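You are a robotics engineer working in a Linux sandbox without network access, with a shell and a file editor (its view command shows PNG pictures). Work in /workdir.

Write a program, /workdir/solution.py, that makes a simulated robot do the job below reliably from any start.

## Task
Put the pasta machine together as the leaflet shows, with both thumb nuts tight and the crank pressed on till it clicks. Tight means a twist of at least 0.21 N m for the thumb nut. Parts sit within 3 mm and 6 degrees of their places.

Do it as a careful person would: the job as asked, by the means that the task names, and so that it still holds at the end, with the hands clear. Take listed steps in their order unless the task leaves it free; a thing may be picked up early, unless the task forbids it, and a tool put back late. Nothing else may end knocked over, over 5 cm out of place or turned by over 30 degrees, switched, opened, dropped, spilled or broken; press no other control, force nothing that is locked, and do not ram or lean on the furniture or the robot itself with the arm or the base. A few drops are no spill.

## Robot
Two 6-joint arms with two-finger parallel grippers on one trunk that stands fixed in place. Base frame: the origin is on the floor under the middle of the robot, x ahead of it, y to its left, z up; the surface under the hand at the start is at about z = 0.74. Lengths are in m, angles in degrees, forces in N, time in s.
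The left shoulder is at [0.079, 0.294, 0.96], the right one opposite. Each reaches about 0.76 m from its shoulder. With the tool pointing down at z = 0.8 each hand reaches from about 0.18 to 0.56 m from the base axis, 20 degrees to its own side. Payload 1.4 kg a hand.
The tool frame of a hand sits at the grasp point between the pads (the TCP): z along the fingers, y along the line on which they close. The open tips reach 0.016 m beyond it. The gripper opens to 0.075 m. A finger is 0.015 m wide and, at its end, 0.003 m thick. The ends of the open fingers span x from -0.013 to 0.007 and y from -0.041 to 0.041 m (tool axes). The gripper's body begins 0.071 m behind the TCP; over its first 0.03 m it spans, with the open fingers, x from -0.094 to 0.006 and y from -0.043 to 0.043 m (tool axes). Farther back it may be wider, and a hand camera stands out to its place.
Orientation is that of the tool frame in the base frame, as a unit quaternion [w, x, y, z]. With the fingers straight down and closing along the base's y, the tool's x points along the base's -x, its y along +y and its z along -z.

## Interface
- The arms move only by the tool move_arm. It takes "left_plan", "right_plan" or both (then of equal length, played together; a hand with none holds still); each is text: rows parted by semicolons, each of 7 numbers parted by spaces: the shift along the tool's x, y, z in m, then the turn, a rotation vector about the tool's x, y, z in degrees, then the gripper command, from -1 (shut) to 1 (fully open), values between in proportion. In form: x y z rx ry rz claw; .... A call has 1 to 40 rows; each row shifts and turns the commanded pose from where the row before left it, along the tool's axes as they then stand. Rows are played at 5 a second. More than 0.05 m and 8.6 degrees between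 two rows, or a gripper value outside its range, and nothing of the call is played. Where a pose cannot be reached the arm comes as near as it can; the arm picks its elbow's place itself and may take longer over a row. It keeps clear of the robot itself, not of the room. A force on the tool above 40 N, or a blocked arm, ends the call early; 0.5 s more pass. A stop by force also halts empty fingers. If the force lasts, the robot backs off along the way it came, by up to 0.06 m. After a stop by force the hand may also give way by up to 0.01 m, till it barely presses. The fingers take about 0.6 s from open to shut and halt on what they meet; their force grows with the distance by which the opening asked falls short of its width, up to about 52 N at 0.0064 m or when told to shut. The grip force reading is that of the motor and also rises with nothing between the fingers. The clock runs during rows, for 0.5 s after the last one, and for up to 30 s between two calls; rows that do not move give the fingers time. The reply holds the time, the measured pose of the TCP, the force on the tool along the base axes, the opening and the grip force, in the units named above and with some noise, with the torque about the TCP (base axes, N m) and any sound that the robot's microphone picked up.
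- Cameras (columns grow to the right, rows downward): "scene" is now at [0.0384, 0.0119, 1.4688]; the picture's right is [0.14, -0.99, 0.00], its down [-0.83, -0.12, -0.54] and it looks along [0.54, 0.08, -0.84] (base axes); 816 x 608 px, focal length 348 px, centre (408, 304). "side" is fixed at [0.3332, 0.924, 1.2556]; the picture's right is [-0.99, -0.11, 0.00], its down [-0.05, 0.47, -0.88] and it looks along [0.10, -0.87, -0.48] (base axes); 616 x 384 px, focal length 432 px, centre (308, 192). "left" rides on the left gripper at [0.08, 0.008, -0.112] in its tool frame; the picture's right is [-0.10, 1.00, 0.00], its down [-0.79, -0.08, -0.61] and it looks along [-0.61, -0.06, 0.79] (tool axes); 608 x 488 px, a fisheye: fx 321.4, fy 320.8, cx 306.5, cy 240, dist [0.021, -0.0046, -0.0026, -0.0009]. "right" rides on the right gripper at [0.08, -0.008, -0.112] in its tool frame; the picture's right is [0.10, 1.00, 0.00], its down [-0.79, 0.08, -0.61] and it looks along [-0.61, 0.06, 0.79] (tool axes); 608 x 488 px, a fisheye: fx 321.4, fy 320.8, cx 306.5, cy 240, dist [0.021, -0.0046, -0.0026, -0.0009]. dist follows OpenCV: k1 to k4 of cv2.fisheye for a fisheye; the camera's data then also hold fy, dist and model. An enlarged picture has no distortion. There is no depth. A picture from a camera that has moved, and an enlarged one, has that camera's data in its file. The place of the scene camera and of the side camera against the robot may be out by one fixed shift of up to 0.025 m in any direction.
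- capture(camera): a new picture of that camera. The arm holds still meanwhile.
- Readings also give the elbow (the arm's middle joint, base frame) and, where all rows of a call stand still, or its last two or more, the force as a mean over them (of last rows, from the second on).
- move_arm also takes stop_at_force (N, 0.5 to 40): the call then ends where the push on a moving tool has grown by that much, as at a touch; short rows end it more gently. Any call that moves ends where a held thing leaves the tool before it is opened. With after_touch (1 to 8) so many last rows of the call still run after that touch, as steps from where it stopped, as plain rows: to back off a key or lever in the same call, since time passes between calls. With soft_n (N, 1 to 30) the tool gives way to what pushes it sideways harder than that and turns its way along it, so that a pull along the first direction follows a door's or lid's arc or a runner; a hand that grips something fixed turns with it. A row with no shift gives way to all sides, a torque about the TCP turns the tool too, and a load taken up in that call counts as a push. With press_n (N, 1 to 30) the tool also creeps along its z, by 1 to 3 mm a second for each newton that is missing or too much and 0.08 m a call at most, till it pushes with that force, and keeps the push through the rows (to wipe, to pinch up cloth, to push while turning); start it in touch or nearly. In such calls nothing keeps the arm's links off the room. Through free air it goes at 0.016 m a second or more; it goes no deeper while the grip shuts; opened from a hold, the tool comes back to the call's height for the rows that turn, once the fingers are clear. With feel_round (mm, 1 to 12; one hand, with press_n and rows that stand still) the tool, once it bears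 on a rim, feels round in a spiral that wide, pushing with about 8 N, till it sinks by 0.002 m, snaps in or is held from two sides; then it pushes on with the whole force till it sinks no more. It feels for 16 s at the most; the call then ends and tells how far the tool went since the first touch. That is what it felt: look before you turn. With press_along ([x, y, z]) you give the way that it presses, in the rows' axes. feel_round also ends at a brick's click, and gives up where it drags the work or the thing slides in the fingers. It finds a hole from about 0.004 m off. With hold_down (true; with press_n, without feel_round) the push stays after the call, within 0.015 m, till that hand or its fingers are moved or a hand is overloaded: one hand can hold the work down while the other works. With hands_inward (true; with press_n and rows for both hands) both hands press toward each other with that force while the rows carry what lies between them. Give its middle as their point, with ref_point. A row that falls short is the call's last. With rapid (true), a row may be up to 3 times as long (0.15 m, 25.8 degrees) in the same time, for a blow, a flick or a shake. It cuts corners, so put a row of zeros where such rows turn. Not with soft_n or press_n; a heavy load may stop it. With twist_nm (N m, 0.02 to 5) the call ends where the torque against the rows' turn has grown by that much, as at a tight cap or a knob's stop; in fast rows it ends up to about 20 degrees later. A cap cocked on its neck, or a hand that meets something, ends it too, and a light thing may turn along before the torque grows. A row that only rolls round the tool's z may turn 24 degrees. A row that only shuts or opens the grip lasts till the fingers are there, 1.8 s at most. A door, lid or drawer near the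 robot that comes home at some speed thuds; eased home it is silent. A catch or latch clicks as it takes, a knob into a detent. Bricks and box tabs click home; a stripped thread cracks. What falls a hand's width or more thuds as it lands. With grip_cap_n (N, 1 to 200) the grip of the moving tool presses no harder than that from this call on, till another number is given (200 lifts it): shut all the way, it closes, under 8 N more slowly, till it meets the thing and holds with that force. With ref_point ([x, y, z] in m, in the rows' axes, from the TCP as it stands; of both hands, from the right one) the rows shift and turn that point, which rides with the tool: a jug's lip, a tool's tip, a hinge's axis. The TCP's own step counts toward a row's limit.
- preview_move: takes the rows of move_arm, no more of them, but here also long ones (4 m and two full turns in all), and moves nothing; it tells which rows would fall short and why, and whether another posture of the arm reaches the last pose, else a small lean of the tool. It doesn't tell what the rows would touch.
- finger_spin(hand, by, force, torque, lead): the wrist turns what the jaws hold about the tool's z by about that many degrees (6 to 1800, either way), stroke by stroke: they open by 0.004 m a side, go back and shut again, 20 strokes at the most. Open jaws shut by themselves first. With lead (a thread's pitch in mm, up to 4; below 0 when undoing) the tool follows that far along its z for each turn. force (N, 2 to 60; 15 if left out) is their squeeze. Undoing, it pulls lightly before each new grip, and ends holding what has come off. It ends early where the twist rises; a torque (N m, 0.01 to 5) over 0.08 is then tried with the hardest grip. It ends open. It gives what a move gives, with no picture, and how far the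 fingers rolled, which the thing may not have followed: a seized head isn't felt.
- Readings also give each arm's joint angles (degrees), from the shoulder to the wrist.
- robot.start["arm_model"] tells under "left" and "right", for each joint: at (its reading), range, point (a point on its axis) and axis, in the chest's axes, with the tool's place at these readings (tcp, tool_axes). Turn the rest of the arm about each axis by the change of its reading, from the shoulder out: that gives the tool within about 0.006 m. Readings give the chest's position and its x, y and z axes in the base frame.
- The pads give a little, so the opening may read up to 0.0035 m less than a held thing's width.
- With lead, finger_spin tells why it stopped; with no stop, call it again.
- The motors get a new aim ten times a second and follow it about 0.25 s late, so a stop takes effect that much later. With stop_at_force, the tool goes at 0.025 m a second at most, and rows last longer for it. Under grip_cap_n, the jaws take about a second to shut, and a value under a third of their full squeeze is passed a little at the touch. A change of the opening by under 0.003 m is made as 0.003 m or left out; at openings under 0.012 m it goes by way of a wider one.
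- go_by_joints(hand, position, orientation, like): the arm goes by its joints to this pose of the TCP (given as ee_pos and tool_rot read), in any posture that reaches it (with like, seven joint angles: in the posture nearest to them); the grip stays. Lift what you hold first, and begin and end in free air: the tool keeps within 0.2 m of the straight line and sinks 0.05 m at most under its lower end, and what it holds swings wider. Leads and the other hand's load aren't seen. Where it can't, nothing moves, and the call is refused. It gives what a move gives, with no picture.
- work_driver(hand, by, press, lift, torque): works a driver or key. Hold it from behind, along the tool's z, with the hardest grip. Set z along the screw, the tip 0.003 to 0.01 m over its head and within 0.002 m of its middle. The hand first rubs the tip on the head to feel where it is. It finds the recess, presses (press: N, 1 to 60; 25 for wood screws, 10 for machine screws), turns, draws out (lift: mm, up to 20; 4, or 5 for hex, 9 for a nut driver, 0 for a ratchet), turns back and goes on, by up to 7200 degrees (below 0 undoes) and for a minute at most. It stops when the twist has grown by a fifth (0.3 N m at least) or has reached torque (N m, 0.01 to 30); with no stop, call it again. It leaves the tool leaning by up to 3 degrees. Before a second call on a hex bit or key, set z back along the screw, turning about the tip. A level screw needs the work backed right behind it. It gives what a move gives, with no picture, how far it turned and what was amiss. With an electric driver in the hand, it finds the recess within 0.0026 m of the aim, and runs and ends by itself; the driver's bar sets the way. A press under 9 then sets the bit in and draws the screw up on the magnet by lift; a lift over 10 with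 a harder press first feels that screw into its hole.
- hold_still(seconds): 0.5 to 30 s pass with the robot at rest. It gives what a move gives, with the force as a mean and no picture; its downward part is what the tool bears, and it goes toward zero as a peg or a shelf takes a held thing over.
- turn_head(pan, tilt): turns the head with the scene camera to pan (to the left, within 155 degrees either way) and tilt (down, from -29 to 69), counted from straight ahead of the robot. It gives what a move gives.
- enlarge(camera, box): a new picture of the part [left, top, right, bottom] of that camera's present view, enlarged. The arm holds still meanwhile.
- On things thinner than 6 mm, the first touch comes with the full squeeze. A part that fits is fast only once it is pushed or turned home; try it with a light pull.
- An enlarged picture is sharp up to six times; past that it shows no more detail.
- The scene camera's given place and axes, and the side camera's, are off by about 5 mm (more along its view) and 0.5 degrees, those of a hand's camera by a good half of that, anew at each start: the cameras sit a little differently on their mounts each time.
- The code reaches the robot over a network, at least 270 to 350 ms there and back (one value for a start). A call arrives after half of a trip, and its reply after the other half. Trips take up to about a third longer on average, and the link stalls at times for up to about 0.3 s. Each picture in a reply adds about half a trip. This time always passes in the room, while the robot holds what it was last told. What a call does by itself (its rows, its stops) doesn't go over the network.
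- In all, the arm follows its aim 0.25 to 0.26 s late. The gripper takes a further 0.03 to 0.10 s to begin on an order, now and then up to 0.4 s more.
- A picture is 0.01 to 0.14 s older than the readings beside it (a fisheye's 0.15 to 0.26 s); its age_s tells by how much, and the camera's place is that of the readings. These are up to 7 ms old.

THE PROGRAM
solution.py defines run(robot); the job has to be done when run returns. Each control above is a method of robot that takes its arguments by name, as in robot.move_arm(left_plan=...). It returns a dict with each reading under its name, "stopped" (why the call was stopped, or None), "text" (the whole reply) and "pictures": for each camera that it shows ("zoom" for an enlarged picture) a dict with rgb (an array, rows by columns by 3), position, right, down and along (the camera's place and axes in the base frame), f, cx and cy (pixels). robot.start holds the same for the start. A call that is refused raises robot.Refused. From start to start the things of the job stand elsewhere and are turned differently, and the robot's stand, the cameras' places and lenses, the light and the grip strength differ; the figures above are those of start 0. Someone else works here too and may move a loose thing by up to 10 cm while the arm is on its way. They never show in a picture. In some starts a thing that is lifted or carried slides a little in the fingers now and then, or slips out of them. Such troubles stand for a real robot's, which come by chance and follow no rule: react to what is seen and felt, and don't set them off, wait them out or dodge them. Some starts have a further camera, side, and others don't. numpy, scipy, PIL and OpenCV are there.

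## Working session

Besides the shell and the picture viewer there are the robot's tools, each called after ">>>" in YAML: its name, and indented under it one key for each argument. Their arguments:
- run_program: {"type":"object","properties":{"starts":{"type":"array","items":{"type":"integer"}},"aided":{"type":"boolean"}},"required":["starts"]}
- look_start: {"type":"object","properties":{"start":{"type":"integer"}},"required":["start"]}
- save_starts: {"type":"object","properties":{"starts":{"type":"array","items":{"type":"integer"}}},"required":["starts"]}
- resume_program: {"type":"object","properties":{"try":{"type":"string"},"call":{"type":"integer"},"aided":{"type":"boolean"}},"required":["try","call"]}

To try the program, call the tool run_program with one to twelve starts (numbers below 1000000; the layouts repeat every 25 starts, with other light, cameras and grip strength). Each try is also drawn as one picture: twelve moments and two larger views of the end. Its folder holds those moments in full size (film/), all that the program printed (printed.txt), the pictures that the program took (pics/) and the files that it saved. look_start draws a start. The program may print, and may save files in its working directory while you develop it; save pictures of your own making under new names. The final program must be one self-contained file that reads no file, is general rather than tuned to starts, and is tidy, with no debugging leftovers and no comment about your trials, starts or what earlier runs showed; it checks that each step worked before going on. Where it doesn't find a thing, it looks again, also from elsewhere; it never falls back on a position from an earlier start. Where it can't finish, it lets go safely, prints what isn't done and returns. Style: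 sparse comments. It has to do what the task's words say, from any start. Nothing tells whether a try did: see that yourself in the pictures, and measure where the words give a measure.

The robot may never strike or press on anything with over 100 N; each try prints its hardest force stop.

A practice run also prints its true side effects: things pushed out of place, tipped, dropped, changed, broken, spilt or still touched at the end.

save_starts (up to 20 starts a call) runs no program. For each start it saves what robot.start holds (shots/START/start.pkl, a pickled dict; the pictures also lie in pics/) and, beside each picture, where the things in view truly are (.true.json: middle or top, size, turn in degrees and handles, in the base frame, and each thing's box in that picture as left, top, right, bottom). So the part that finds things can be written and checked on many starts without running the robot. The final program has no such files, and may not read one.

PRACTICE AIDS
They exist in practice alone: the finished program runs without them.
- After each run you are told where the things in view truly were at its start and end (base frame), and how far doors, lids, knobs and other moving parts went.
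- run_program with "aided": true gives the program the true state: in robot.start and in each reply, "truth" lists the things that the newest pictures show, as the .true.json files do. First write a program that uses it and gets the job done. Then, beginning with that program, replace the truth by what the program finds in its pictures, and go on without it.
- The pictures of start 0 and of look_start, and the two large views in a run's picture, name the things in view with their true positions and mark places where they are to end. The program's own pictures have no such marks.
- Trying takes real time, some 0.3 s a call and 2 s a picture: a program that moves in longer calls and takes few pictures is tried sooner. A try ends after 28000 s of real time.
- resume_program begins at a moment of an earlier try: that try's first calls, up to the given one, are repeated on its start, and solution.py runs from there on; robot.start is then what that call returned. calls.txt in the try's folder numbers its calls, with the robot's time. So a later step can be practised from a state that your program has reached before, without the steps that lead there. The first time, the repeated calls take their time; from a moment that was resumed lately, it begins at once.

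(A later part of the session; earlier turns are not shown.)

```bash
cd /workdir; cat src/90_job.py src/75_hands.py
```

```text
# ---------------------------------------------------------------- the job

class Job(Fitter):
    def __init__(self, robot):
        super().__init__(robot)
        self.steps, self.surveyed, self.placed = rated_steps(), False, False
        self.gears = [seat for seat in itertools.chain(*self.steps) if seat.kind.name == "gear"]

    def open_seats(self):
        return [[seat for seat in step if not seat.fast] for step in self.steps if not all(seat.fast for seat in step)]

    def empty_seats(self):
        return [seat for step in self.steps for seat in step if seat.part is None]

    def place_frame(self):
        """Slides the frame to where the hands can best reach the seats that are still empty."""
        for _ in range(6):
            slides = Slides(self.scene, self.arms)
            leg = next(slides.legs(slides.best(self.empty_seats())), None)
            if leg is None:
                break
            self.pull(*leg)
            mark(self, "pulled")  #dev
        self.placed = True

    def goal(self, seat, part):
        """The ways to hold a part before its seat, with regard to what stands round the frame."""
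        scene = self.scene
        options, away = seat.options.moved(scene.frame), scene.frame[:3, :3] @ seat.run_up
        around = [*scene.fixtures, *(other.body for other in scene.loose() if other is not part)]
        points = gather(around, apply(scene.frame, seat.pose[:3, 3]), 0, 0.27, scene.cloth)
        room = np.minimum(*(clearance(shift(k * away) @ options.tools, options.widths, options.widths, points) for k in (0, 1)))
        options.costs = options.costs + room_costs(room, 8 * MM) + scene.shunned(options.tools)
        if seat.kind.name != "crank":
            return options.rate(self.arms, away)
        points = scene.points(apply(scene.frame, seat.pose[:3, 3]), part)
        free = [[lowered(arm, options.tools, options.parts, tilt, 1, points)[1] for tilt in TILTS] for arm in self.arms]
        return options.rate(self.arms, away, 5 * ~np.any(free, 1))

    def carry(self, part, start, leg, seat=None, goal=None):
        arm, tool = self.arms[leg.hold[0]], start.tools[start.best(leg.hold)]
        try:
            self.take(arm, part, leg.hold[1], tool)
            mark(self, "taken")  #dev
            onward = leg.depot or goal
            option = onward.best(leg.hold)
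            tool = onward.tools[option]
            self.lay(arm, onward.parts[option]) if leg.depot else self.mount(arm, seat, option)
        except Trouble:
            self.scene.failures.append(tool)
            raise
        mark(self, "laid" if leg.depot else seat.label)  #dev

    def advance(self, seats):
        """Takes the part that has the least choice of these seats, and fits it or lays it down on its way there."""
        scene, plans = self.scene, []
        for part in scene.loose():
            goals = [(seat, self.goal(seat, part)) for seat in seats if seat.kind is part.kind]
            if goals:
                start = takings(scene, self.arms, part)
                costs = np.array([(start.holds + goal.holds).min() for _, goal in goals])
                plans.append(((min(np.sum(costs < RELAY + 3), 3), costs.min()), part, start, goals))
        plans.sort(key=lambda plan: plan[0])
        for _, part, start, goals in plans:
            leg = first_leg(scene, self.arms, part, start.holds, np.min([goal.holds for _, goal in goals], 0))
            if np.isfinite(leg.cost):
                seat, goal = min(goals, key=lambda entry: entry[1].holds[leg.hold])
                note("plan", seat.label, part.middle, leg.cost, leg.hold, leg.depot is not None)  #dev
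                return self.carry(part, start, leg, seat, goal)
        for _, part, start, _ in plans:
            if not np.isfinite(start.holds.min()) and self.clear_round(part):
                return
        unseen = [seat.kind for seat in seats if not scene.loose(seat.kind)]
        if unseen:
            return self.hunt(unseen[0])
        self.placed = False
        raise Trouble(f"no way to fit the {seats[0].label}")

    def clear_round(self, part):
        """Lays another part aside that keeps the hands from this one."""
        scene = self.scene
        for other in sorted(scene.loose(), key=lambda other: norm(other.middle - part.middle))[1:5]:
            without = copy.copy(scene)
            without.parts = [p for p in scene.parts if p is not other]
            if np.isfinite(takings(without, self.arms, part).holds.min()):
                start = takings(scene, self.arms, other)
                goal = np.min([self.goal(seat, other).holds for seat in self.empty_seats() if seat.kind is other.kind], 0)
                leg = leg_aside(scene, self.arms, other, start.holds, goal, [part.middle])
                note("aside", other.kind.name, leg.cost, leg.hold)  #dev
                if np.isfinite(leg.cost):
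                    self.carry(other, start, leg)
                    return True
        return False

    def proceed(self):
        """Does the next thing that the state of the job asks for."""
        seats = self.open_seats()[0]
        slack = [seat for seat in seats if seat.part]
        for arm in self.arms:
            if arm.load:
                return self.put_back(arm)
        if not self.surveyed:
            self.survey()
            self.surveyed = True
        for arm in self.arms:
            if not arm.calibrated:
                self.calibrate(arm)
                mark(self, "calibrated")  #dev
        if not self.placed:
            self.place_frame()
        elif self.gears and any(seat.kind.name == "guard" for seat in seats):
            self.nudge(self.gears.pop())
        elif not slack:
            self.advance(seats)
        elif slack[0].kind.name == "nut":
            self.tighten(slack[0])
            mark(self, "tightened")  #dev
        else:
            self.press(slack[0])

    def assemble(self):
        setbacks, left = 0, None
        while self.open_seats() and setbacks < 12:
            try:
                self.proceed()
            except Exception as trouble:
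                print(f"Setback: {trouble}.")
                note("SETBACK", trouble if isinstance(trouble, Trouble) else __import__("traceback").format_exc())  #dev
                setbacks, self.surveyed = setbacks + 1, False
            if left != sum(map(len, self.open_seats())):
                setbacks, left = 0, sum(map(len, self.open_seats()))

    def retire(self):
        """Lays down what is held and takes the hands away."""
        for arm in self.arms:
            for action in (self.put_back, self.put_back, self.set_down, self.park):
                try:
                    if arm.load or action == self.park:
                        action(arm)
                except Exception as trouble:
                    print(f"Setback: {trouble}.")


def run(robot):
    job = Job(robot)
    job.assemble()
    job.retire()
    undone = [seat.label for seat in itertools.chain(*job.open_seats())]
    print("Not done: " + ", ".join(undone) + "." if undone else "The pasta machine is assembled.")
# ---------------------------------------------------------------- taking, laying down, and sliding the frame

Load = namedtuple("Load", "part pose width grip origin")


def padded(shape, M, margin):
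    return apply(M, shape.corners + margin * np.sign(shape.corners - shape.middle))


def in_view(view, shape, M, near, others):
    """How much of a shape's outline, as the bodies near it leave it, is not hidden by the others too."""
    return len(outline(view, shape, M, near + others).points) / max(len(outline(view, shape, M, near).points), 1)


def spiral(number, normal=Z):
    """Points of an even spiral in the plane through y across a normal."""
    return np.sqrt(number) * (np.cross(normal, Y) * np.cos(2.4 * number) + Y * np.sin(2.4 * number))


class Handler(Mover):
    def neighbours(self, part, radius=0.16):
        return [(shape, M) for shape, M in self.scene.bodies(part)
                if shape.bound.distance(apply(inv(M), [part.middle]))[0] < radius]

    def spot(self, arm, part):
        """Looks at a loose part from the hand, corrects its pose, and tells whether it was there."""
        kind, shape, scene = part.kind, part.kind.shape, self.scene
        view, hand = arm.look(padded(shape, part.pose, 0.012))
        others = [hand, *self.neighbours(part)]
        self.balance(arm, view, [part.body, *others])
        found = refine(view, shape, part.pose, (12, 12, 2, 6, 6, 8), others, 0.018, enough=0.55)
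        merit, M = merit_of(view, shape, found, others), found.pose
        pixel = view.pixels(apply(M, shape.middle))[0]
        for enough, tilt, slanted, margin in ((0.7, 8, False, 0.07), (0.5, 15, True, 0.12)):
            if merit < enough:
                rival, N = identify(view, kind, pixel, scene.floor, others, tilt, slanted)
                merit, M = (rival, N) if rival > merit + margin else (merit, M)
        show("spot", view, [(shape, M)], others, kind.name, merit, found.support, (apply(M, shape.middle) - part.middle) / MM, gap(kind.nearest(M, part.pose), part.pose)[1])  #dev
        if merit < kind.least or (merit < 0.45 and mistaken(view, kind, merit, M, scene.floor, others)):
            return False
        part.pose, part.merit = scene.settled(kind, kind.nearest(M, part.pose), view.pose[:3, 3]), merit
        return True

    def take(self, arm, part, grip, T):
        """Looks at a part, takes it by the grip of this number near the tool pose T, and lifts it."""
        width = GRIPS[part.kind.name].widths[grip]
        arm.claw = 1.0
        self.travel(arm, self.backed(arm, T, -STAND_OFF * T[:3, 2], width + TAKE_GAP), 4 * MM)
        if not self.spot(arm, part):
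            self.scene.phantoms.append((part.kind, part.middle))
            raise Trouble(f"the {part.kind.name} is not where it was seen")
        options = takings(self.scene, [arm], part)
        apart = np.linalg.norm((options.tools - T)[:, :3, :3], axis=(1, 2))
        costs = np.where((options.index == grip) & (apart < 0.6), options.rated[0] + 4 * apart, np.inf)
        if not np.isfinite(costs.min(initial=np.inf)) or gap(options.tools[costs.argmin()], T)[0] > 0.02:
            raise Trouble(f"the {part.kind.name} lies otherwise than planned for")
        T, like = options.tools[costs.argmin()], options.parts[costs.argmin()]
        openings = np.minimum(width + TAKE_GAP + np.arange(0, 15, 2) * MM, FULL_GAP)
        tools, skin = np.array([T] * len(openings)), apply(part.pose, part.kind.shape.skin(2 * MM))
        rooms = [clearance(tools, openings, openings, points) for points in (skin, self.scene.points(part.middle, part))]
        arm.set_opening(openings[np.argmax(np.minimum(np.min(rooms, 0), 6 * MM))])
        arm.go(T @ shift(-0.022 * Z), 1.5 * MM)
        self.grasp(arm, part, T, width)
        part.pose, tool = like, arm.pose
        held = self.squared(inv(tool) @ like, inv(GRIPS[part.kind.name].tools[grip]))
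        arm.load = Load(part, held, arm.opening, grip, like)
        self.withdraw(arm, LIFT * Z, 4 * MM)
        note("lifted", arm.opening / MM, arm.sag, arm.value("ft_force"))  #dev
        self.study_load(arm, first=True)
        M, skin = tool @ arm.load.pose, part.kind.shape.skin()
        arm.load = arm.load._replace(origin=shift(Z * (apply(like, skin)[:, 2].min() - apply(M, skin)[:, 2].min())) @ M)

    def grasp(self, arm, part, T, width):
        arm.go(T, 1.2 * MM, 0.008)
        note("at grip", untwist(inv(T) @ arm.pose)[:3] / MM, arm.sag)  #dev
        arm.grip(0)
        note("gripped", arm.opening / MM, width / MM, untwist(inv(T) @ arm.pose)[:3] / MM)  #dev
        if not -5 * MM < arm.opening - width < 2.5 * MM:
            self.let_go(arm, width + TAKE_GAP)
            raise Trouble(f"the {part.kind.name} was not gripped")

    @staticmethod
    def squared(held, planned):
        """A part's pose in the hand, once the fingers have turned and centred it."""
        M = swing(held[:3, :3] @ planned[1, :3], Y) @ held
        return shift(-apply(M, inv(planned)[:3, 3])[1] * Y) @ M

    def check_load(self, arm):
        part = arm.load.part
        if arm.opening < arm.load.width - 3.5 * MM:
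            arm.load = None
            self.scene.parts.remove(part)
            raise Trouble(f"the {part.kind.name} has slipped out of the hand")
        part.pose = arm.pose @ arm.load.pose

    def study_load(self, arm, view=None, bodies=(), first=False):
        """Measures how the part sits in the hand; its distance counts for less where it is partly hidden."""
        self.check_load(arm)
        part, held = arm.load[:2]
        shape, hand = part.kind.shape, [(hand_shape(arm.opening), UPRIGHT)]
        view = view or arm.look(padded(shape, arm.pose @ held, 5 * MM))[0]
        view, others = view.placed(inv(arm.pose) @ view.pose), [(other, inv(arm.pose) @ M) for other, M in bodies]
        found = fit(view, shape, held, np.repeat([0.4, 0.7], 3), hand + others, 0.4 * MM)
        if first or found.support < 0.6:
            moved = refine(view, shape, held, (3, 1, 3, 2, 6, 2), hand + others, 6 * MM, MM, enough=0.55)
            found = moved if first or moved.support * moved.length > 1.3 * found.support * found.length + 3 else found
        M, middle, share = part.kind.nearest(found.pose, held), apply(held, shape.middle), in_view(view, shape, held, hand, others)
        change, ray = apply(M, shape.middle) - middle, unit(middle - view.pose[:3, 3])
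        trust = 1 if first else share ** 2 if norm(np.cross(change, ray)) > 1.5 * MM else share ** 4 / 2
        show("held", view, [(shape, found.pose)], hand + others, part.kind.name, found.support, change / MM, np.degrees(logm(M @ inv(held))), share, trust)  #dev
        if found.support > 0.25:
            arm.load = arm.load._replace(pose=shift((min(trust, 1) - 1) * (change @ ray) * ray) @ M)
        self.check_load(arm)

    def let_go(self, arm, opening, back=0.045):
        """Opens the hand and draws it back."""
        if arm.load:
            arm.load.part.pose = arm.pose @ arm.load.pose
        arm.load = None
        arm.grip(opening)
        self.withdraw(arm, -back * arm.pose[:3, 2])

    def lay(self, arm, M):
        """Lays the held part down at the pose M, or a little beside it if it comes to rest too high there."""
        part = arm.load.part
        self.travel(arm, self.backed(arm, M @ inv(arm.load.pose), LIFT * Z, arm.opening))
        self.study_load(arm)
        for misses in range(8):
            N = shift(1.6 * MM * spiral(misses)) @ M
            T = N @ inv(arm.load.pose)
            arm.go(shift(8 * MM * Z) @ T, 1.5 * MM, 0.012)
            arm.touch(T, -Z, 4 * MM)
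            self.check_load(arm)
            note("laid", misses, (arm.pose - T)[:3, 3] / MM)  #dev
            if (arm.pose - T)[2, 3] < (3 if part.kind.round else 5) * MM:
                self.let_go(arm, arm.load.width + TAKE_GAP, STAND_OFF)
                part.pose = N
                return
        self.withdraw(arm, LIFT * Z)
        raise Trouble(f"the {part.kind.name} does not come to rest")

    def put_back(self, arm):
        """Lays the held part down where it was taken from; if that fails, chooses a bare spot for the next try."""
        self.check_load(arm)
        part, _, _, grip, origin = arm.load
        try:
            self.lay(arm, origin)
        except Trouble:
            holds = np.full((len(self.arms), len(GRIPS[part.kind.name].costs)), np.inf)
            holds[self.arms.index(arm), grip] = 0
            leg = leg_aside(self.scene, self.arms, part, holds, holds, [origin[:3, 3]]) if arm.load else None
            if leg and np.isfinite(leg.cost):
                arm.load = arm.load._replace(origin=leg.depot.parts[leg.depot.best(leg.hold)])
            raise

    def set_down(self, arm):
        """Lowers the held part until it rests on something, and lets go."""
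        T = arm.pose
        while T[2, 3] > TABLE_Z and (arm.pose - T)[2, 3] < 5 * MM and arm.solve(shift(-0.01 * Z) @ T)[1] > 1:
            T = shift(-0.01 * Z) @ T
            arm.follow(arm.joints([T]))
        self.let_go(arm, arm.load.width + TAKE_GAP)

    def check_frame(self, arm, reach=0.02):
        """Corrects the frame's pose by a picture from the hand."""
        view, hand = arm.look(padded(FRAME, self.scene.frame, 0))
        found = self.sight(arm, view, hand, reach)
        show("frame", view, [(FRAME, found.pose)], [hand], found.support, gap(found.pose, self.scene.frame))  #dev
        if found.support < 0.3:
            raise Trouble("the frame is not where it was")
        self.scene.set_frame(found.pose)

    def pull(self, arm, hold, poses):
        """Grips a side plate and slides the frame through some poses."""
        scene = self.scene
        arm.claw = 1.0
        T = scene.frame @ hold
        self.travel(arm, self.backed(arm, T, 0.085 * Z, 0.034))
        self.check_frame(arm)
        T = scene.frame @ hold
        arm.set_opening(0.034)
        arm.go(shift(0.04 * Z) @ T, 3 * MM)
        arm.go(T, 2 * MM)
        arm.grip(0)
        try:
            if not 7 * MM < arm.opening < 15 * MM:
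                raise Trouble("the frame was not gripped")
            self.drag(arm, poses, np.array([-np.sign(hold[0, 3]) * FRAME.hi[0], 0, 0]))
        finally:
            arm.follow([arm.q] * 2)
            arm.grip(0.034)
            self.withdraw(arm, 0.07 * Z)
        self.locate_frame()

    def drag(self, arm, poses, heel):
        """Takes most of the weight off the gripped side, so that the frame slides on its far edge, the heel."""
        scene, held = self.scene, inv(arm.pose) @ self.scene.frame
        poses = [blend(poses[max(i - 1, 0)], poses[i + 1], 0.5) for i in range(1, len(poses) - 1)] + [poses[-1]]
        lift, pull, done, still = 11.0, 5.0, 0, 0
        for _ in range(2 * len(poses) + 6):
            chunk, before = np.array(poses[done:done + 3]), scene.frame
            moves = np.diff([apply(M, heel) for M in (before, *chunk)], axis=0)
            forces = [[(lift * Z, np.zeros(3)), (pull * move / max(norm(move), 0.01), apply(held, heel))] for move in moves]
            stopped = arm.follow(arm.joints(chunk @ inv(held)), forces)
            yaw = turn(Z, heading(arm.pose[:3, 1]) - heading(inv(held)[:3, 1]))
            scene.set_frame(shift(arm.pose[:3, 3]) @ yaw @ shift(-inv(held)[:3, 3]))
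            rise = arm.pose[2, 3] - TABLE_Z - inv(held)[2, 3]
            lag = (apply(chunk[-1], heel) - apply(scene.frame, heel)) @ unit(moves[-1])
            distance, degrees = gap(scene.frame, chunk[-1])
            note("pulled", done, len(poses), distance / MM, degrees, rise / MM, lag / MM, lift, pull, arm.opening / MM, arm.value("ft_force"), stopped)  #dev
            still = still + 1 if norm(apply(before, heel) - apply(scene.frame, heel)) < MM else 0
            if stopped or distance > 0.07 or still > 4:
                break
            lift = np.clip(lift + np.clip((3 * MM - rise) * 300, -2, 1), 5, 14)
            pull = np.clip(pull + 100 * lag, 2, 9)
            if done + 3 >= len(poses) and distance < 0.012 and degrees < 5:
                return
            done = min(done + (3 if distance < 0.025 and degrees < 15 else 2 if distance < 0.04 else 0), len(poses) - 1)
        if gap(scene.frame, poses[-1])[0] > 0.02:
            raise Trouble("the frame sticks")
```

```bash
cd /workdir; cat dev/stats.py; cat dev/lg.sh; for s in 50 51 55 71; do echo == $s; grep -E "UNDONE|snap|lower|tight|nudge|press" runs/040_start$s/log.txt | cut -c1-170 | tail -16; done
```

```text
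import sys,glob,re
# stats.py runprefix : per seat, misses and offsets at home
rows={}
for d in sorted(sum((glob.glob(f'/workdir/runs/{p}_*') for p in sys.argv[1].split(',')),[])):
    label=None
    for l in open(d+'/log.txt'):
        w=l.split()
        if len(w)<2: continue
        if w[1]=='plan': label=' '.join(w[2:]).split(' [')[0]; hold=l.split('(')[-1].split(')')[0]; miss=0; home=''; first=None
        if w[1]=='peck' or w[1]=='thread': miss=int(w[2])
        if w[1]=='home?': home=' '.join(w[2:])
        if w[1]=='thread': home=' '.join(w[3:])
        if w[1:3]==['SEE','seated'] and label and label in l:
            rows.setdefault(label,[]).append(f"{d.split('start')[-1]:>3} {w[0]:>4} ({hold:6}) m{miss:<2} {home:26} | "+l.split(label)[1].strip()); label=None
        if w[1]=='SETBACK' and 'does not' in l: rows.setdefault(label,[]).append(f"{d.split('start')[-1]:>3} {w[0]:>4} ({hold:6}) FAIL")
for k,v in rows.items():
    if len(sys.argv)>2 and not re.search(sys.argv[2],k): continue
    print(k); print('\n'.join(v))
#!/bin/bash
# lg.sh run from to
awk -v a=${2:-0} -v b=${3:-99999} '$1>=a && $1<=b' /workdir/runs/$1*/log.txt | grep -v ' turn ' | grep -v "${4:-XXXX}" | cut -c1-${W:-190}
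== 50
1038 MARK tightened t=1997 real=2548 cpu=310
1045 nudged upper back gear left 29.90 [0.13 -0.00 0.81] [3.08 0.58 0.07]
1054 nudged upper front gear left 29.97 [2.21 0.46 1.12] [5.46 1.14 0.41]
1059 SEE seated lower back gear 0.59 [-0.08 0.86 1.57] [-0.00 -0.29 0.79] 0.48
1065 nudged lower back gear left 32.98 [1.25 0.44 -2.02] [4.08 0.95 -1.60]
1071 SEE seated lower front gear 0.60 [-0.85 0.47 0.17] [-0.00 -0.55 0.40] 0.40
1077 nudged lower front gear left 61.09 [1.54 0.28 1.36] [4.01 0.12 2.69]
1221 lower (14 16 12 15 11 11)
1223 lowered None [-3.98 -16.65 4.54] [2.20 -1.36 -2.72] 22.20 [5.90]
1224 SEE lowered
1242 press 6 None [-0.17 -1.52 1.22] 0 [3.98 -0.60 0.80] [-0.86 0.29 -0.54 2.04 -1.16 1.42]
1243 press 9 None [-0.59 -1.24 1.98] 0 [7.17 -0.75 1.00] [-1.58 0.31 -0.18 1.71 -1.57 1.28]
1244 press 12 None [-1.11 -0.81 1.70] 0 [10.40 -0.21 -0.10] [-2.30 0.03 0.20 1.63 -2.24 0.83]
1245 press 15 None [-2.40 -0.56 1.19] 0 [13.61 -0.17 -0.20] [-3.59 -0.29 0.28 2.39 -2.79 1.45]
1246 press 18 None [-3.88 -2.13 3.04] 1 [17.24 -1.74 -1.80] [-4.21 -0.15 0.39 2.68 -3.49 1.89]
1254 UNDONE ()
== 51
757 nudged upper back gear left 0.31 [0.52 -1.46 -0.53] [2.24 -1.95 -0.42]
765 nudged upper front gear left 0.35 [-0.53 -0.16 -0.04] [0.99 -0.45 0.43]
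769 SEE seated lower back gear 0 [0.00 -0.00 -0.00] [0.00 0.00 -0.00] 0
775 nudged lower back gear left 14.97 [0.88 0.14 -1.05] [2.52 -0.61 0.19]
779 SEE seated lower front gear 0.64 [-1.18 0.56 2.25] [0.00 -0.30 -0.27] 0.51
783 nudged lower front gear left 29.83 [0.93 0.45 -0.30] [2.04 0.16 -0.22]
894 lower (16 16 14 16 12 16)
896 lowered None [-6.94 -8.87 -0.86] [1.22 -1.16 -2.05] 21.20 [4.00]
897 SEE lowered
914 press 6 None [1.26 2.21 2.02] 0 [5.58 1.68 0.60] [1.89 -0.48 0.56 -1.27 -1.39 0.51]
915 press 9 None [0.66 2.47 2.10] 0 [8.99 0.73 -0.50] [2.52 -0.60 0.30 -1.97 -1.85 0.73]
916 press 12 None [0.12 2.70 2.15] 0 [10.91 -0.95 0.10] [3.18 -0.67 0.02 -2.75 -2.34 1.21]
917 press 15 None [-0.34 2.80 1.93] 0 [14.30 0.20 -0.30] [3.83 -0.77 -0.34 -3.42 -2.74 1.48]
918 press 18 None [-0.82 2.85 1.99] 0 [17.41 -0.55 1.30] [4.49 -0.59 -0.63 -3.81 -2.95 1.40]
919 press 21 None [-2.26 3.03 2.38] 1 [19.79 0.98 0.40] [5.02 -0.75 -0.92 -4.04 -3.37 1.40]
927 UNDONE ()
== 55
791 MARK tightened t=1452 real=1957 cpu=162
799 nudged upper back gear left 15.28 [1.22 -0.02 -1.06] [3.53 0.89 -1.42]
808 nudged upper front gear left 0.22 [2.02 0.24 0.73] [4.15 0.13 1.32]
812 SEE seated lower back gear 0.50 [-1.04 0.81 0.77] [-0.00 -0.91 -0.03] 0.52
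817 nudged lower back gear left 29.86 [0.29 -0.06 0.76] [1.95 -0.82 3.00]
821 SEE seated lower front gear 0.70 [-0.37 0.36 2.57] [-0.00 -0.18 -0.01] 0.52
827 nudged lower front gear left 30.33 [1.25 -0.71 -0.54] [2.75 -1.48 0.11]
974 lower (14 16 11 15 6 12)
976 lowered None [6.99 6.88 -1.00] [-1.64 1.23 -0.52] 21.40 [4.00]
977 SEE lowered
997 press 6 None [-3.93 0.36 2.57] 0 [5.77 -3.05 0.50] [1.59 0.12 -0.73 0.31 -0.39 -0.45]
998 press 9 None [-5.02 -0.30 2.62] 0 [9.43 -0.32 0.90] [2.48 0.11 -0.82 0.30 -0.53 -0.42]
999 press 12 None [-5.57 -0.27 2.82] 0 [12.59 -1.30 1.60] [3.30 0.12 -1.46 -0.05 -0.64 -0.12]
1000 press 15 None [-6.35 -0.39 3.02] 0 [14.70 -1.92 1.40] [4.02 0.05 -1.38 -0.89 -0.95 0.29]
1001 press 18 None [-8.12 -0.64 3.77] 1 [17.46 -0.74 0.80] [4.62 0.03 -1.61 -0.84 -0.96 0.17]
1009 UNDONE ()
== 71
784 tightened 2175.00 30.00 0.54
784 MARK tightened t=1470 real=1926 cpu=154
794 nudged upper back gear left 15.37 [1.30 0.68 1.68] [3.86 0.15 2.34]
804 nudged upper front gear left 0.63 [1.34 0.73 0.05] [3.76 1.29 0.78]
809 SEE seated lower back gear 0.60 [-1.40 0.43 1.28] [-0.00 -0.77 -0.06] 0.53
815 nudged lower back gear left 30.21 [0.66 -2.09 0.21] [2.97 -2.40 2.33]
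822 SEE seated lower front gear 0 [0.00 0.00 -0.00] [0.00 0.00 -0.00] 0
828 nudged lower front gear right 0.35 [-1.15 1.35 0.83] [1.72 1.83 1.51]
1007 lower (9 11 9 11 8 7)
1009 lowered None [-0.80 7.19 -4.56] [-1.21 0.52 0.22] 21.40 [10.00]
1010 SEE lowered
1029 press 6 None [-1.40 -1.18 1.86] 0 [3.04 0.19 -0.10] [0.85 -0.44 -0.33 -0.58 2.23 1.15]
1030 press 9 None [-1.68 -0.21 1.77] 0 [8.01 -0.32 1.10] [1.47 -0.09 -0.09 -0.86 2.89 1.67]
1031 press 12 None [-1.77 0.17 0.86] 0 [14.11 -0.98 1.20] [2.33 -0.25 -0.37 -1.24 4.19 2.33]
1032 press 15 None [-2.60 -2.64 0.44] 1 [11.70 -2.19 1.40] [2.51 -0.40 -0.37 -1.29 5.12 2.69]
1040 UNDONE ()
```

```bash
cd /workdir; cat src/80_fit.py
```

```text
# ---------------------------------------------------------------- putting a part into its seat

def landmarks(arm, machine, F, place, others):
    """Points round a place in the machine, and the nearest of its edges that the hand's camera sees."""
    lens = arm.lens.placed(arm.camera_at(arm.q))
    points = outline(lens, machine, F, [(hand_shape(arm.opening), arm.pose), *others], step=8).points
    nearest = np.argsort(np.linalg.norm(points - place, axis=1))[:70]
    return apply(F, np.vstack([place + 0.025 * CUBE, points[nearest]]))


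class Approach:
    """A held part on its way into a seat, with the frame as this hand's camera places it."""

    def __init__(self, job, arm, seat, option):
        self.job, self.arm, self.seat, self.frame = job, arm, seat, job.scene.frame
        self.tool, self.like, self.load = seat.options.tools[option], seat.options.parts[option], arm.load

    @property
    def place(self):
        return self.seat.kind.nearest(self.like, self.tool @ self.load.pose)

    def aim(self, distance, aside=np.zeros(3), yaw=0):
        """The tool pose that holds the part at a distance from its seat."""
        turned = turn(self.seat.way, yaw, self.like[:3, 3])
        return self.frame @ shift(self.seat.way * distance + aside) @ turned @ self.place @ inv(self.load.pose)

    def offset(self):
        """How far the part is from its seat along the way in, and how far to the side."""
        away = (inv(self.frame) @ self.arm.pose @ self.load.pose)[:3, 3] - self.like[:3, 3]
        return away @ self.seat.way, away - (away @ self.seat.way) * self.seat.way

    def shortfall(self):
        """How far from its seat the part stays because the fingers, as they hold it, come to rest on the machine."""
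        scene, levels = self.job.scene, np.arange(0, self.seat.entry + 0.014, MM)
        tools = scene.frame @ inv(self.frame) @ np.array([self.aim(level) for level in levels])
        points = scene.points(apply(scene.frame, self.like[:3, 3]), self.load.part)
        return (levels + MM)[clearance(tools, self.load.width, self.load.width, points) < 0].max(initial=0)

    def look(self, first=False):
        """Measures anew where the machine stands and how the part sits in the hand."""
        arm, part = self.arm, self.arm.load.part
        machine, others = self.job.scene.machine(self.frame)
        around = landmarks(arm, machine, self.frame, self.seat.back(self.seat.entry)[:3, 3], [part.body, *others])
        view, hand = arm.look(np.vstack([around, padded(part.kind.shape, arm.pose @ arm.load.pose, 5 * MM)]))
        self.job.study_load(arm, view, [(machine, self.frame), *others])
        self.load, doubt = arm.load, 1 + lean_of(arm.pose) / 20
        spread = np.r_[8, 8, doubt, [0.3 * doubt] * 2, 1.5] if first else doubt * np.array([0.5, 0.5, 0.3, 0.1, 0.1, 0.3])
        reach = 0.015 if first else 3 * MM
        found = refine(view, machine, self.frame, spread, [hand, part.body, *others], reach, 1.2 * MM, 0.3 * first)
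        seat = self.seat.pose[:3, 3]  #dev
        show("aim", view, [(machine, found.pose), part.body], [hand, *others], found.support, (apply(found.pose, seat) - apply(self.frame, seat)) / MM, np.degrees(logm(found.pose @ inv(self.frame))))  #dev
        if found.support > 0.25:
            self.frame = found.pose
        elif first:
            raise Trouble("the frame is not where it was")

    def line_up(self):
        job, arm, entry = self.job, self.arm, self.seat.entry
        note("shortfall", self.shortfall() / MM)  #dev
        if self.shortfall() > 0.6 * entry:
            raise Trouble(f"the {self.seat.label} sits badly in the hand")
        job.travel(arm, job.backed(arm, self.aim(entry + 0.014), 0.025 * Z, arm.opening), 3 * MM)
        self.look(True)
        job.scene.set_frame(self.frame)
        arm.go(self.aim(entry + 0.014), 1.5 * MM)
        arm.go(self.aim(entry + 6 * MM), MM, 0.004, 2)
        note("hover", self.offset()[0] / MM, self.offset()[1] / MM, arm.sag)  #dev
        self.look()
        mark(job, "hover", approach=self)  #dev

    def advance(self, *legs, step=0.004, push=0):
        poses, path = [self.arm.pose, *(self.aim(*leg) for leg in legs)], []
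        for start, end in zip(poses, poses[1:]):
            path += list(self.arm.straight(end, step, start))
        force = (-push * self.frame[:3, :3] @ self.seat.way, self.load.pose[:3, 3])
        stopped = self.arm.follow(path, [[force]] * len(path))
        self.job.check_load(self.arm)
        if stopped:
            raise Trouble(f"the {self.arm.name} arm was stopped: {stopped}")
        return self.offset()

    def shove(self, level, aside):
        """Bears on the part a little harder, and rocks it."""
        round_about = [aside + 3 * MM * unit(spiral(i, self.seat.way)) for i in range(1, 5)]
        return self.advance(*((level - 3 * MM, side) for side in (*round_about, aside)), step=0.008, push=3)

    def feed(self, level):
        """Pushes the part in gently; where it is caught, shoves it, or lifts it and tries a little to the side."""
        stroke, misses, lag, home = 8 * MM, 0, np.zeros(3), 1.2 * self.seat.stop + 2.2 * MM + 0.8 * self.shortfall()
        for _ in range(19):
            aside, yaw = 0.62 * MM * spiral(misses, self.seat.way), 0.3 * np.sqrt(misses) * np.sin(1.7 * misses)
            goal, lifts = max(level - stroke, -5 * MM), [(level + 5 * MM, aside + lag, yaw)] * (stroke < 0.01)
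            level, landed = self.advance(*lifts, (goal, aside + lag, yaw))
            note("peck", misses, goal / MM, "->", level / MM, aside / MM, landed / MM, np.degrees(logm(inv(self.frame) @ self.arm.pose @ self.arm.load.pose @ inv(self.place))))  #dev
            caught = level > goal + 3.5 * MM
            if level < home + 2 * MM or (caught and misses % 2):
                before, (level, beside) = level, self.shove(level, landed)
                note("shove", level / MM, beside / MM)  #dev
                if level < before - 4 * MM:
                    caught, lag = False, beside - aside
            if level < home or (caught and misses % 4 == 3):
                near = level < home  #dev
                self.look()
                level = self.offset()[0]
                note("home?" if near else "level", level / MM, self.offset()[1] / MM)  #dev
                if level < home + 0.6 * MM:
                    return
            stroke, misses = 7 * MM if caught else 0.018, misses + caught
            lag = lag + 0.4 * caught * np.clip(aside - landed, -1.5 * MM, 1.5 * MM)
        raise Trouble(f"the {self.seat.label} does not go in")

    def thread(self):
        """Sets a nut on its stud and turns it a little, until a light pull no longer lifts it."""
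        above = self.seat.entry + 4 * MM
        start, end = max(((12, -12), (24, 0), (0, -24), (4, -4)), key=lambda yaws: min(3, *self.arm.solve(
            np.array([self.aim(above, yaw=yaw) for yaw in yaws]))[1]))
        for misses in range(12):
            aside = 0.8 * MM * spiral(misses)
            down = self.advance((above, aside, start), (MM, aside, start), (MM, aside, end), step=0.003)[0]
            up = self.advance((down + 9 * MM, aside, end))[0]
            note("thread", misses, down / MM, up / MM, self.offset()[1] / MM)  #dev
            if up < down + 3.5 * MM and down < self.seat.entry - 2 * MM:
                return
            if misses % 3 == 2:
                self.look()
        raise Trouble(f"the {self.seat.label} does not take")

    def lower(self):
        """Leads the crank's handle down in a light grip; left to swing, the crank would creep off its shaft."""
        arm, scene, inward = self.arm, self.job.scene, -self.frame[:3, 0]
        tool, points = shift(2 * MM * inward) @ arm.pose, scene.points(arm.pose[:3, 3], self.load.part)
        ways = [lowered(arm, tool, tool @ self.load.pose, tilt, np.linspace(0, 1, 17)[1:], points) for tilt in TILTS]
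        tools = max((tools[:np.cumprod(free).sum()] for tools, free in ways), key=len)
        note("lower", [np.cumprod(free).sum() for _, free in ways])  #dev
        if len(tools):
            arm.grip(0, 7)
            stopped = arm.follow(arm.joints(tools), [[(3 * inward, np.zeros(3))]] * len(tools))
            note("lowered", stopped, untwist(inv(tools[-1]) @ arm.pose)[:3] / MM, np.degrees(untwist(inv(tools[-1]) @ arm.pose)[3:]), arm.opening / MM, arm.value("finger_force"))  #dev
            show("lowered", arm.look()[0], [])  #dev

    def insert(self, begun):
        """Feeds the part in, if need be a second time; a part that slips out here may still be in its seat."""
        for last in (False, True):
            if last or not begun:
                self.line_up()
            try:
                if self.seat.kind.name == "nut":
                    return self.thread()
                self.feed(min(self.offset()[0], self.seat.entry + MM))
                return self.lower() if self.seat.kind.name == "crank" else None
            except Trouble:
                if not self.arm.load:
                    self.job.scene.parts.append(self.load.part)
                    return
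                self.advance((self.seat.entry + 0.014, self.offset()[1]))
                if last:
                    raise


class Fitter(Handler):
    def mount(self, arm, seat, option):
        """Puts the held part into its seat, lets go and looks; if it is not home, takes it once more."""
        approach, part, clicks = Approach(self, arm, seat, option), arm.load.part, self.link.clicks
        for again in (False, True):
            approach.insert(again)
            load, arm.load, crank, short = approach.load, None, seat.kind.name == "crank", approach.shortfall()
            arm.follow([arm.q])
            part.seat, seat.part = seat.pose if crank else approach.place, part
            seat.fast = not seat.stop or (crank and self.link.clicks > clicks)
            self.scene.set_frame(approach.frame)
            self.let_go(arm, 0.04 if crank else load.width + FREE_GAP + MM)
            G, M = self.confirm(arm, seat)
            if again or seat.stop or seat.holds(M, part.seat):
                return
            note("AGAIN", seat.label)  #dev
            tool = G @ shift(short * seat.way) @ M @ inv(load.pose)
            try:
                self.grasp(arm, part, tool, load.width + 2 * MM)
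            except Trouble:
                self.confirm(arm, seat)
                return
            part.seat, seat.part, seat.fast = None, None, False
            arm.load = load._replace(pose=self.squared(inv(arm.pose) @ G @ M, load.pose))
            approach.load, approach.frame = arm.load, G

    def confirm(self, arm, seat):
        """Inspects a fitted part, if need be from farther off; a seat that is plainly empty counts as empty again."""
        expected = 0.6 * seat.stop * (not seat.fast)
        absent, present = (0.22, 0.33) if seat.kind.round or seat.stop else (0.36, 0.45)
        for back in (0, 0.04):
            if back:
                self.withdraw(arm, -back * arm.pose[:3, 2])
            G, M, support = self.inspect(arm, seat, expected)
            if support > present:
                return G, M
        if support < absent:
            self.scene.parts.remove(seat.part)
            seat.part, seat.fast = None, False
            raise Trouble(f"the {seat.label} is not in its seat")
        return G, seat.part.seat

    def inspect(self, arm, seat, expected=0.0):
        """The frame's pose and a fitted part's pose in it by the hand's camera, and their support (NaN if hidden)."""
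        part, shape, F = seat.part, seat.kind.shape, self.scene.frame
        machine, others = self.scene.machine(F, part)
        crank = seat.kind.name == "crank"
        places, play = shift(seat.way * expected) @ part.seat @ spin(0, np.arange(0, 360, 30 if crank else 360)), 1 + crank
        around = landmarks(arm, machine, F, seat.pose[:3, 3], [(shape, F @ places[0]), *others])
        view, hand = arm.look(np.vstack([around, *(padded(shape, F @ place, 5 * MM) for place in places)]))
        spread = (3, 3, play ** 2 / 2, 0.2, 0.2, 1)
        G = refine(view, machine, F, spread, [hand, (shape, F @ places[0]), *others], 5 * MM * play, 1.2 * MM).pose
        others, fits = [hand, (machine, G), *self.scene.machine(G, part)[1]], []
        for place in places:
            fits.append(refine(view, shape, G @ place, play * np.r_[1.5, 1.5, 2.5, 3, 3, 3], others, 6 * MM * play, MM, 0.4))
            if fits[-1].support > 0.35:
                break
        found = max(fits, key=lambda found: found.support)
        M = seat.kind.nearest(inv(G) @ found.pose, part.seat)
        show("seated", view, [(shape, found.pose), (machine, G)], [hand, *others[2:]], seat.label, found.support, (M - part.seat)[:3, 3] / MM, np.degrees(logm(M @ inv(part.seat))), in_view(view, shape, G @ places[0], [], others))  #dev
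        return G, M, found.support if in_view(view, shape, G @ places[0], [], others) > 0.2 else np.nan

    def stroke_for(self, seat):
        """The arm, and the tool poses in the frame, for the longest stroke that turns a nut clockwise."""
        scene, best = self.scene, (0, None, None)
        points = scene.points(apply(scene.frame, seat.pose[:3, 3]), seat.part)
        for G, width, _ in grips_at((0, 0, 11.5), Y, 27, np.arange(-45, 46, 7.5), {10: 0}):
            G = shift(max(3.5 * MM - extremes(G[None], width)[0, :8, 2].min(), 0) * Z) @ G
            tools = seat.pose @ spin(2, np.arange(0, -360, -7.5)) @ G
            free = clearance(scene.frame @ tools, width, width + 0.016, points) > 2 * MM
            for arm in self.arms:
                ok = np.tile(free & (arm.solve(scene.frame @ tools)[1] > 4), 2)
                for good, run in itertools.groupby(range(len(ok)), ok.__getitem__):
                    run = np.array(list(run)) % len(tools)
                    worth = good * min(len(run), 27) * (1 - lean_of(G) / 90) / (1 + norm(arm.pose[:3, 3] - seat.part.middle))
                    if worth > best[0] and len(run) > 2:
                        best = (worth, arm, tools[run[max(len(run) - 27, 0) // 2:][:27]])
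        if best[1] is None:
            raise Trouble(f"no hand can turn the {seat.label}")
        return best[1:]

    def tighten(self, seat):
        """Runs a nut down stroke by stroke, until the wrist's give shows about 0.45 N m or the fingers slip."""
        arm, tools = self.stroke_for(seat)
        wide, middle = 0.043, len(tools) // 2
        note("stroke", arm.name, len(tools) * 7.5, lean_of(tools[0]))  #dev
        arm.set_opening(wide)
        self.travel(arm, self.backed(arm, self.scene.frame @ tools[middle], 0.04 * Z, wide), 3 * MM)
        G, M, support = self.inspect(arm, seat, 3 * MM)
        centre = np.clip((M - seat.pose)[:3, 3], -MM, MM) * (X + Y) * (support > 0.35)
        path = arm.joints(G @ shift(centre) @ tools)
        arm.go(arm.tool_at(path[middle]), step=0.012)
        at, turned, strained, torque, peak = middle, 0, 0, 0.0, 0.0
        while turned < 2900 and strained < 150 and peak < 0.45:
            arm.run(path[at::-1], 1.5 * MM, 2)
            arm.grip(0)
            if not 0.022 < arm.opening < 0.030:
                self.let_go(arm, wide)
                raise Trouble(f"the {seat.label} was not gripped")
            at = 0
            while at < len(path) - 1 and strained < 150 and peak < 0.45:
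                steps = path[at + 1:at + (3 if torque > 0.15 else 6)]
                arm.follow(steps)
                at, turned, torque = at + len(steps), turned + 7.5 * len(steps), arm.twist() / -tools[0, 2, 2]
                note("turn", turned, torque, arm.opening / MM, arm.value("ft_torque")[2], (arm.pose - arm.tool_at(path[at]))[:3, 3] / MM)  #dev
                if turned > 900 or torque > 0.3:
                    peak, strained = max(peak, torque), strained + 7.5 * len(steps) * bool(strained or torque > 0.22)
            arm.grip(wide)
        self.let_go(arm, wide)
        _, M, support = self.inspect(arm, seat)
        note("tightened", turned, strained, peak)  #dev
        if peak < 0.3 or (support > 0.35 and (M - seat.pose)[2, 3] > 3.8 * MM):
            raise Trouble(f"the {seat.label} is not tight")
        seat.fast = True

    def poke(self, pokes, arm, others=()):
        """The cost of the arm's best way to push, and its tool pose in the frame."""
        scene, F = self.scene, self.scene.frame
        tools, costs = F @ pokes.tools, pokes.costs(arm, F[None], scene.fixtures)[0]
        around = gather([*scene.fixtures, *(part.body for part in scene.loose()), *others], F[:3, 3], 0, 0.6, scene.cloth)
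        few = np.argsort(costs + scene.shunned(tools))[:min(np.isfinite(costs).sum(), 60)]
        for rank, i in enumerate(few):
            bodies = arm.bodies(arm.solve(tools[i])[0])[1:]
            room = min(shape.distance(apply(inv(M), around)).min() for shape, M in bodies)
            if room > (0.04 if others else 0.012):
                return costs[i] + rank / 20, pokes.tools[i]
        return np.inf, None

    def brace(self, arm, other):
        """Holds the machine down with the shut fingers, if they can get at it beside the other arm."""
        tool = self.poke(BRACES, arm, other.bodies())[1]
        if tool is None:
            return False
        T = self.scene.frame @ tool
        arm.set_opening(0)
        self.move(arm, self.backed(arm, T, 0.03 * Z, 0), 2 * MM, other.bodies())
        arm.touch(T, -Z, 6 * MM)
        q = arm.q
        for share in (0.5, 1):
            stopped = arm.bear(q, share * BRACES.force)
            note("brace", arm.name, share, stopped, (arm.pose - T)[:3, 3] / MM, arm.value("ft_force"))  #dev
        return True

    def ease(self, arm, away):
        arm.follow(np.linspace(arm.command - arm.sag, arm.q, 5)[1:])
        self.withdraw(arm, 0.035 * away)

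    def poise(self, pokes, seat):
        """Sets the finger tips of the best placed hand on a fitted part; gives the arm, its pose, and the way back."""
        scene, ways = self.scene, [self.poke(pokes, arm) for arm in self.arms]
        side = int(np.argmin([cost for cost, _ in ways]))
        arm, tool, back = self.arms[side], ways[side][1], -unit(pokes.force)
        if tool is None:
            raise Trouble(f"no hand can push the {seat.label} home")
        scene.failures.append(scene.frame @ tool)
        before = shift((seat.stop + 0.012) * back) @ tool
        arm.set_opening(pokes.opening or FULL_GAP)
        self.travel(arm, self.backed(arm, scene.frame @ before, scene.frame[:3, :3] @ back * 0.028, pokes.opening), 3 * MM)
        G = self.confirm(arm, seat)[0] if seat.stop else self.inspect(arm, seat)[0]
        arm.grip(pokes.opening)
        arm.go(G @ before, 1.5 * MM, 0.012)
        arm.touch(G @ tool, -G[:3, :3] @ back, 2 * MM)
        return arm, G @ tool, G[:3, :3] @ back

    def nudge(self, seat):
        """Pushes a gear back against its plate, in case it has crept along its shaft."""
        pokes = NUDGES[seat.label]
        arm, T, out = self.poise(pokes, seat)
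        before = arm.pose  #dev
        arm.bear(arm.q, -norm(pokes.force) * out)
        note("nudged", seat.label, arm.name, lean_of(T), *(((P - T)[:3, 3] @ self.scene.frame[:3, :3]) / MM for P in (before, arm.pose)))  #dev
        self.ease(arm, out)

    def press(self, seat):
        """Pushes the crank on with the finger tips, ever harder, until it clicks."""
        clicks, braced = self.link.clicks, False
        arm, T, out = self.poise(PRESSES, seat)
        other = self.arms[arm is self.arms[0]]
        try:
            braced = self.brace(other, arm)
            for force in range(6, 44, 3):
                away = (arm.pose - T)[:3, 3]
                if self.link.clicks > clicks or norm(np.cross(away, out)) > 9 * MM or away @ out < -0.018:
                    break
                stopped = arm.bear(arm.joints(shift(away @ out * out) @ T), -force * out)
                note("press", force, stopped, (arm.pose - T)[:3, 3] @ self.scene.frame[:3, :3] / MM, self.link.clicks, arm.value("ft_force") @ self.scene.frame[:3, :3], (arm.command - arm.read))  #dev
                if stopped:
                    break
        finally:
            seat.fast = self.link.clicks > clicks
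            self.ease(arm, out)
            if braced:
                self.ease(other, Z)
        arm.grip(FULL_GAP)  #dev
        self.inspect(arm, seat)  #dev
        if not seat.fast:
            raise Trouble("the crank has not clicked")
```

```bash
cd /workdir; grep -n "MARK.*keeper" runs/040_start54/log.txt | tail -2; W=170 dev/lg.sh 040_start54 545 640 | head -70
```

```text
370:393 MARK crank side keeper t=704 real=881 cpu=126
394:419 MARK gear side keeper t=742 real=926 cpu=129
551 SURVEY [378.48 424.58] -111.97 guar0.77 feed0.87 cran0.46 nut0.63 nut0.63
551 plan crank side nut [-0.16 0.54 0.75] 26.98 (0 9) False
551 way left 1 30.00 1 23.00 23.00 3.00 1
554 SEE spot nut 0.11 0.17 [18.12 1.99 -2.86] 17.96
554 SETBACK the nut is not where it was seen
554 way left 1 22.00 1 34.00 34.00 0.40 0
562 way left 1 34.00 1 30.83 30.83 5.50 0
570 SURVEY [378.48 424.58] -111.97 guar0.76 feed0.87 cran0.47 nut0.61 nut0.65
570 plan crank side nut [-0.16 0.54 0.75] 30.74 (0 9) False
570 way left 1 30.00 1 28.51 28.51 3.95 2
573 SEE spot nut 0.24 0.12 [-17.40 0.93 -3.69] 119.34
573 SETBACK the nut is not where it was seen
573 way left 1 26.72 1 34.00 34.00 3.00 0
581 way left 1 34.00 1 30.83 30.83 5.50 0
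589 SURVEY [378.47 424.57] -111.97 guar0.77 feed0.86 cran0.46 nut0.62 nut0.64
589 plan gear side nut [-0.16 0.54 0.75] 30.75 (0 40) False
589 way left 1 30.02 1 29.00 29.00 5.00 1
592 SEE spot nut 0.30 0.19 [-0.79 -2.91 -0.20] 68.18
592 SETBACK the nut lies otherwise than planned for
592 way left 1 29.00 1 34.00 34.00 5.00 0
600 way left 1 34.00 1 30.83 30.83 5.50 0
608 SURVEY [378.50 424.59] -111.98 guar0.76 feed0.87 cran0.46 nut0.62 nut0.57
608 plan crank side nut [-0.16 0.54 0.75] 32.99 (0 9) False
608 way left 1 30.00 1 23.00 23.00 3.00 1
611 SEE spot nut 0.11 0.17 [17.12 2.17 -3.54] 17.79
611 SETBACK the nut is not where it was seen
611 way left 1 22.00 1 34.00 34.00 1.10 0
619 way left 1 34.00 1 30.83 30.83 5.50 0
627 SURVEY [378.49 424.58] -111.97 guar0.76 feed0.87 cran0.47 nut0.61 nut0.64
627 plan gear side nut [-0.16 0.54 0.75] 36.76 (0 40) False
627 way left 1 30.00 1 29.00 29.00 5.00 1
630 SEE spot nut 0.32 0.42 [11.93 17.92 2.12] 21.47
630 SETBACK the nut lies otherwise than planned for
630 way left 1 29.00 1 34.03 34.03 5.00 0
631 UNDONE (gear side nut crank side nut feed table guard crank)
631 MARK end t=1098 real=1317 cpu=205
631 mem 464
```

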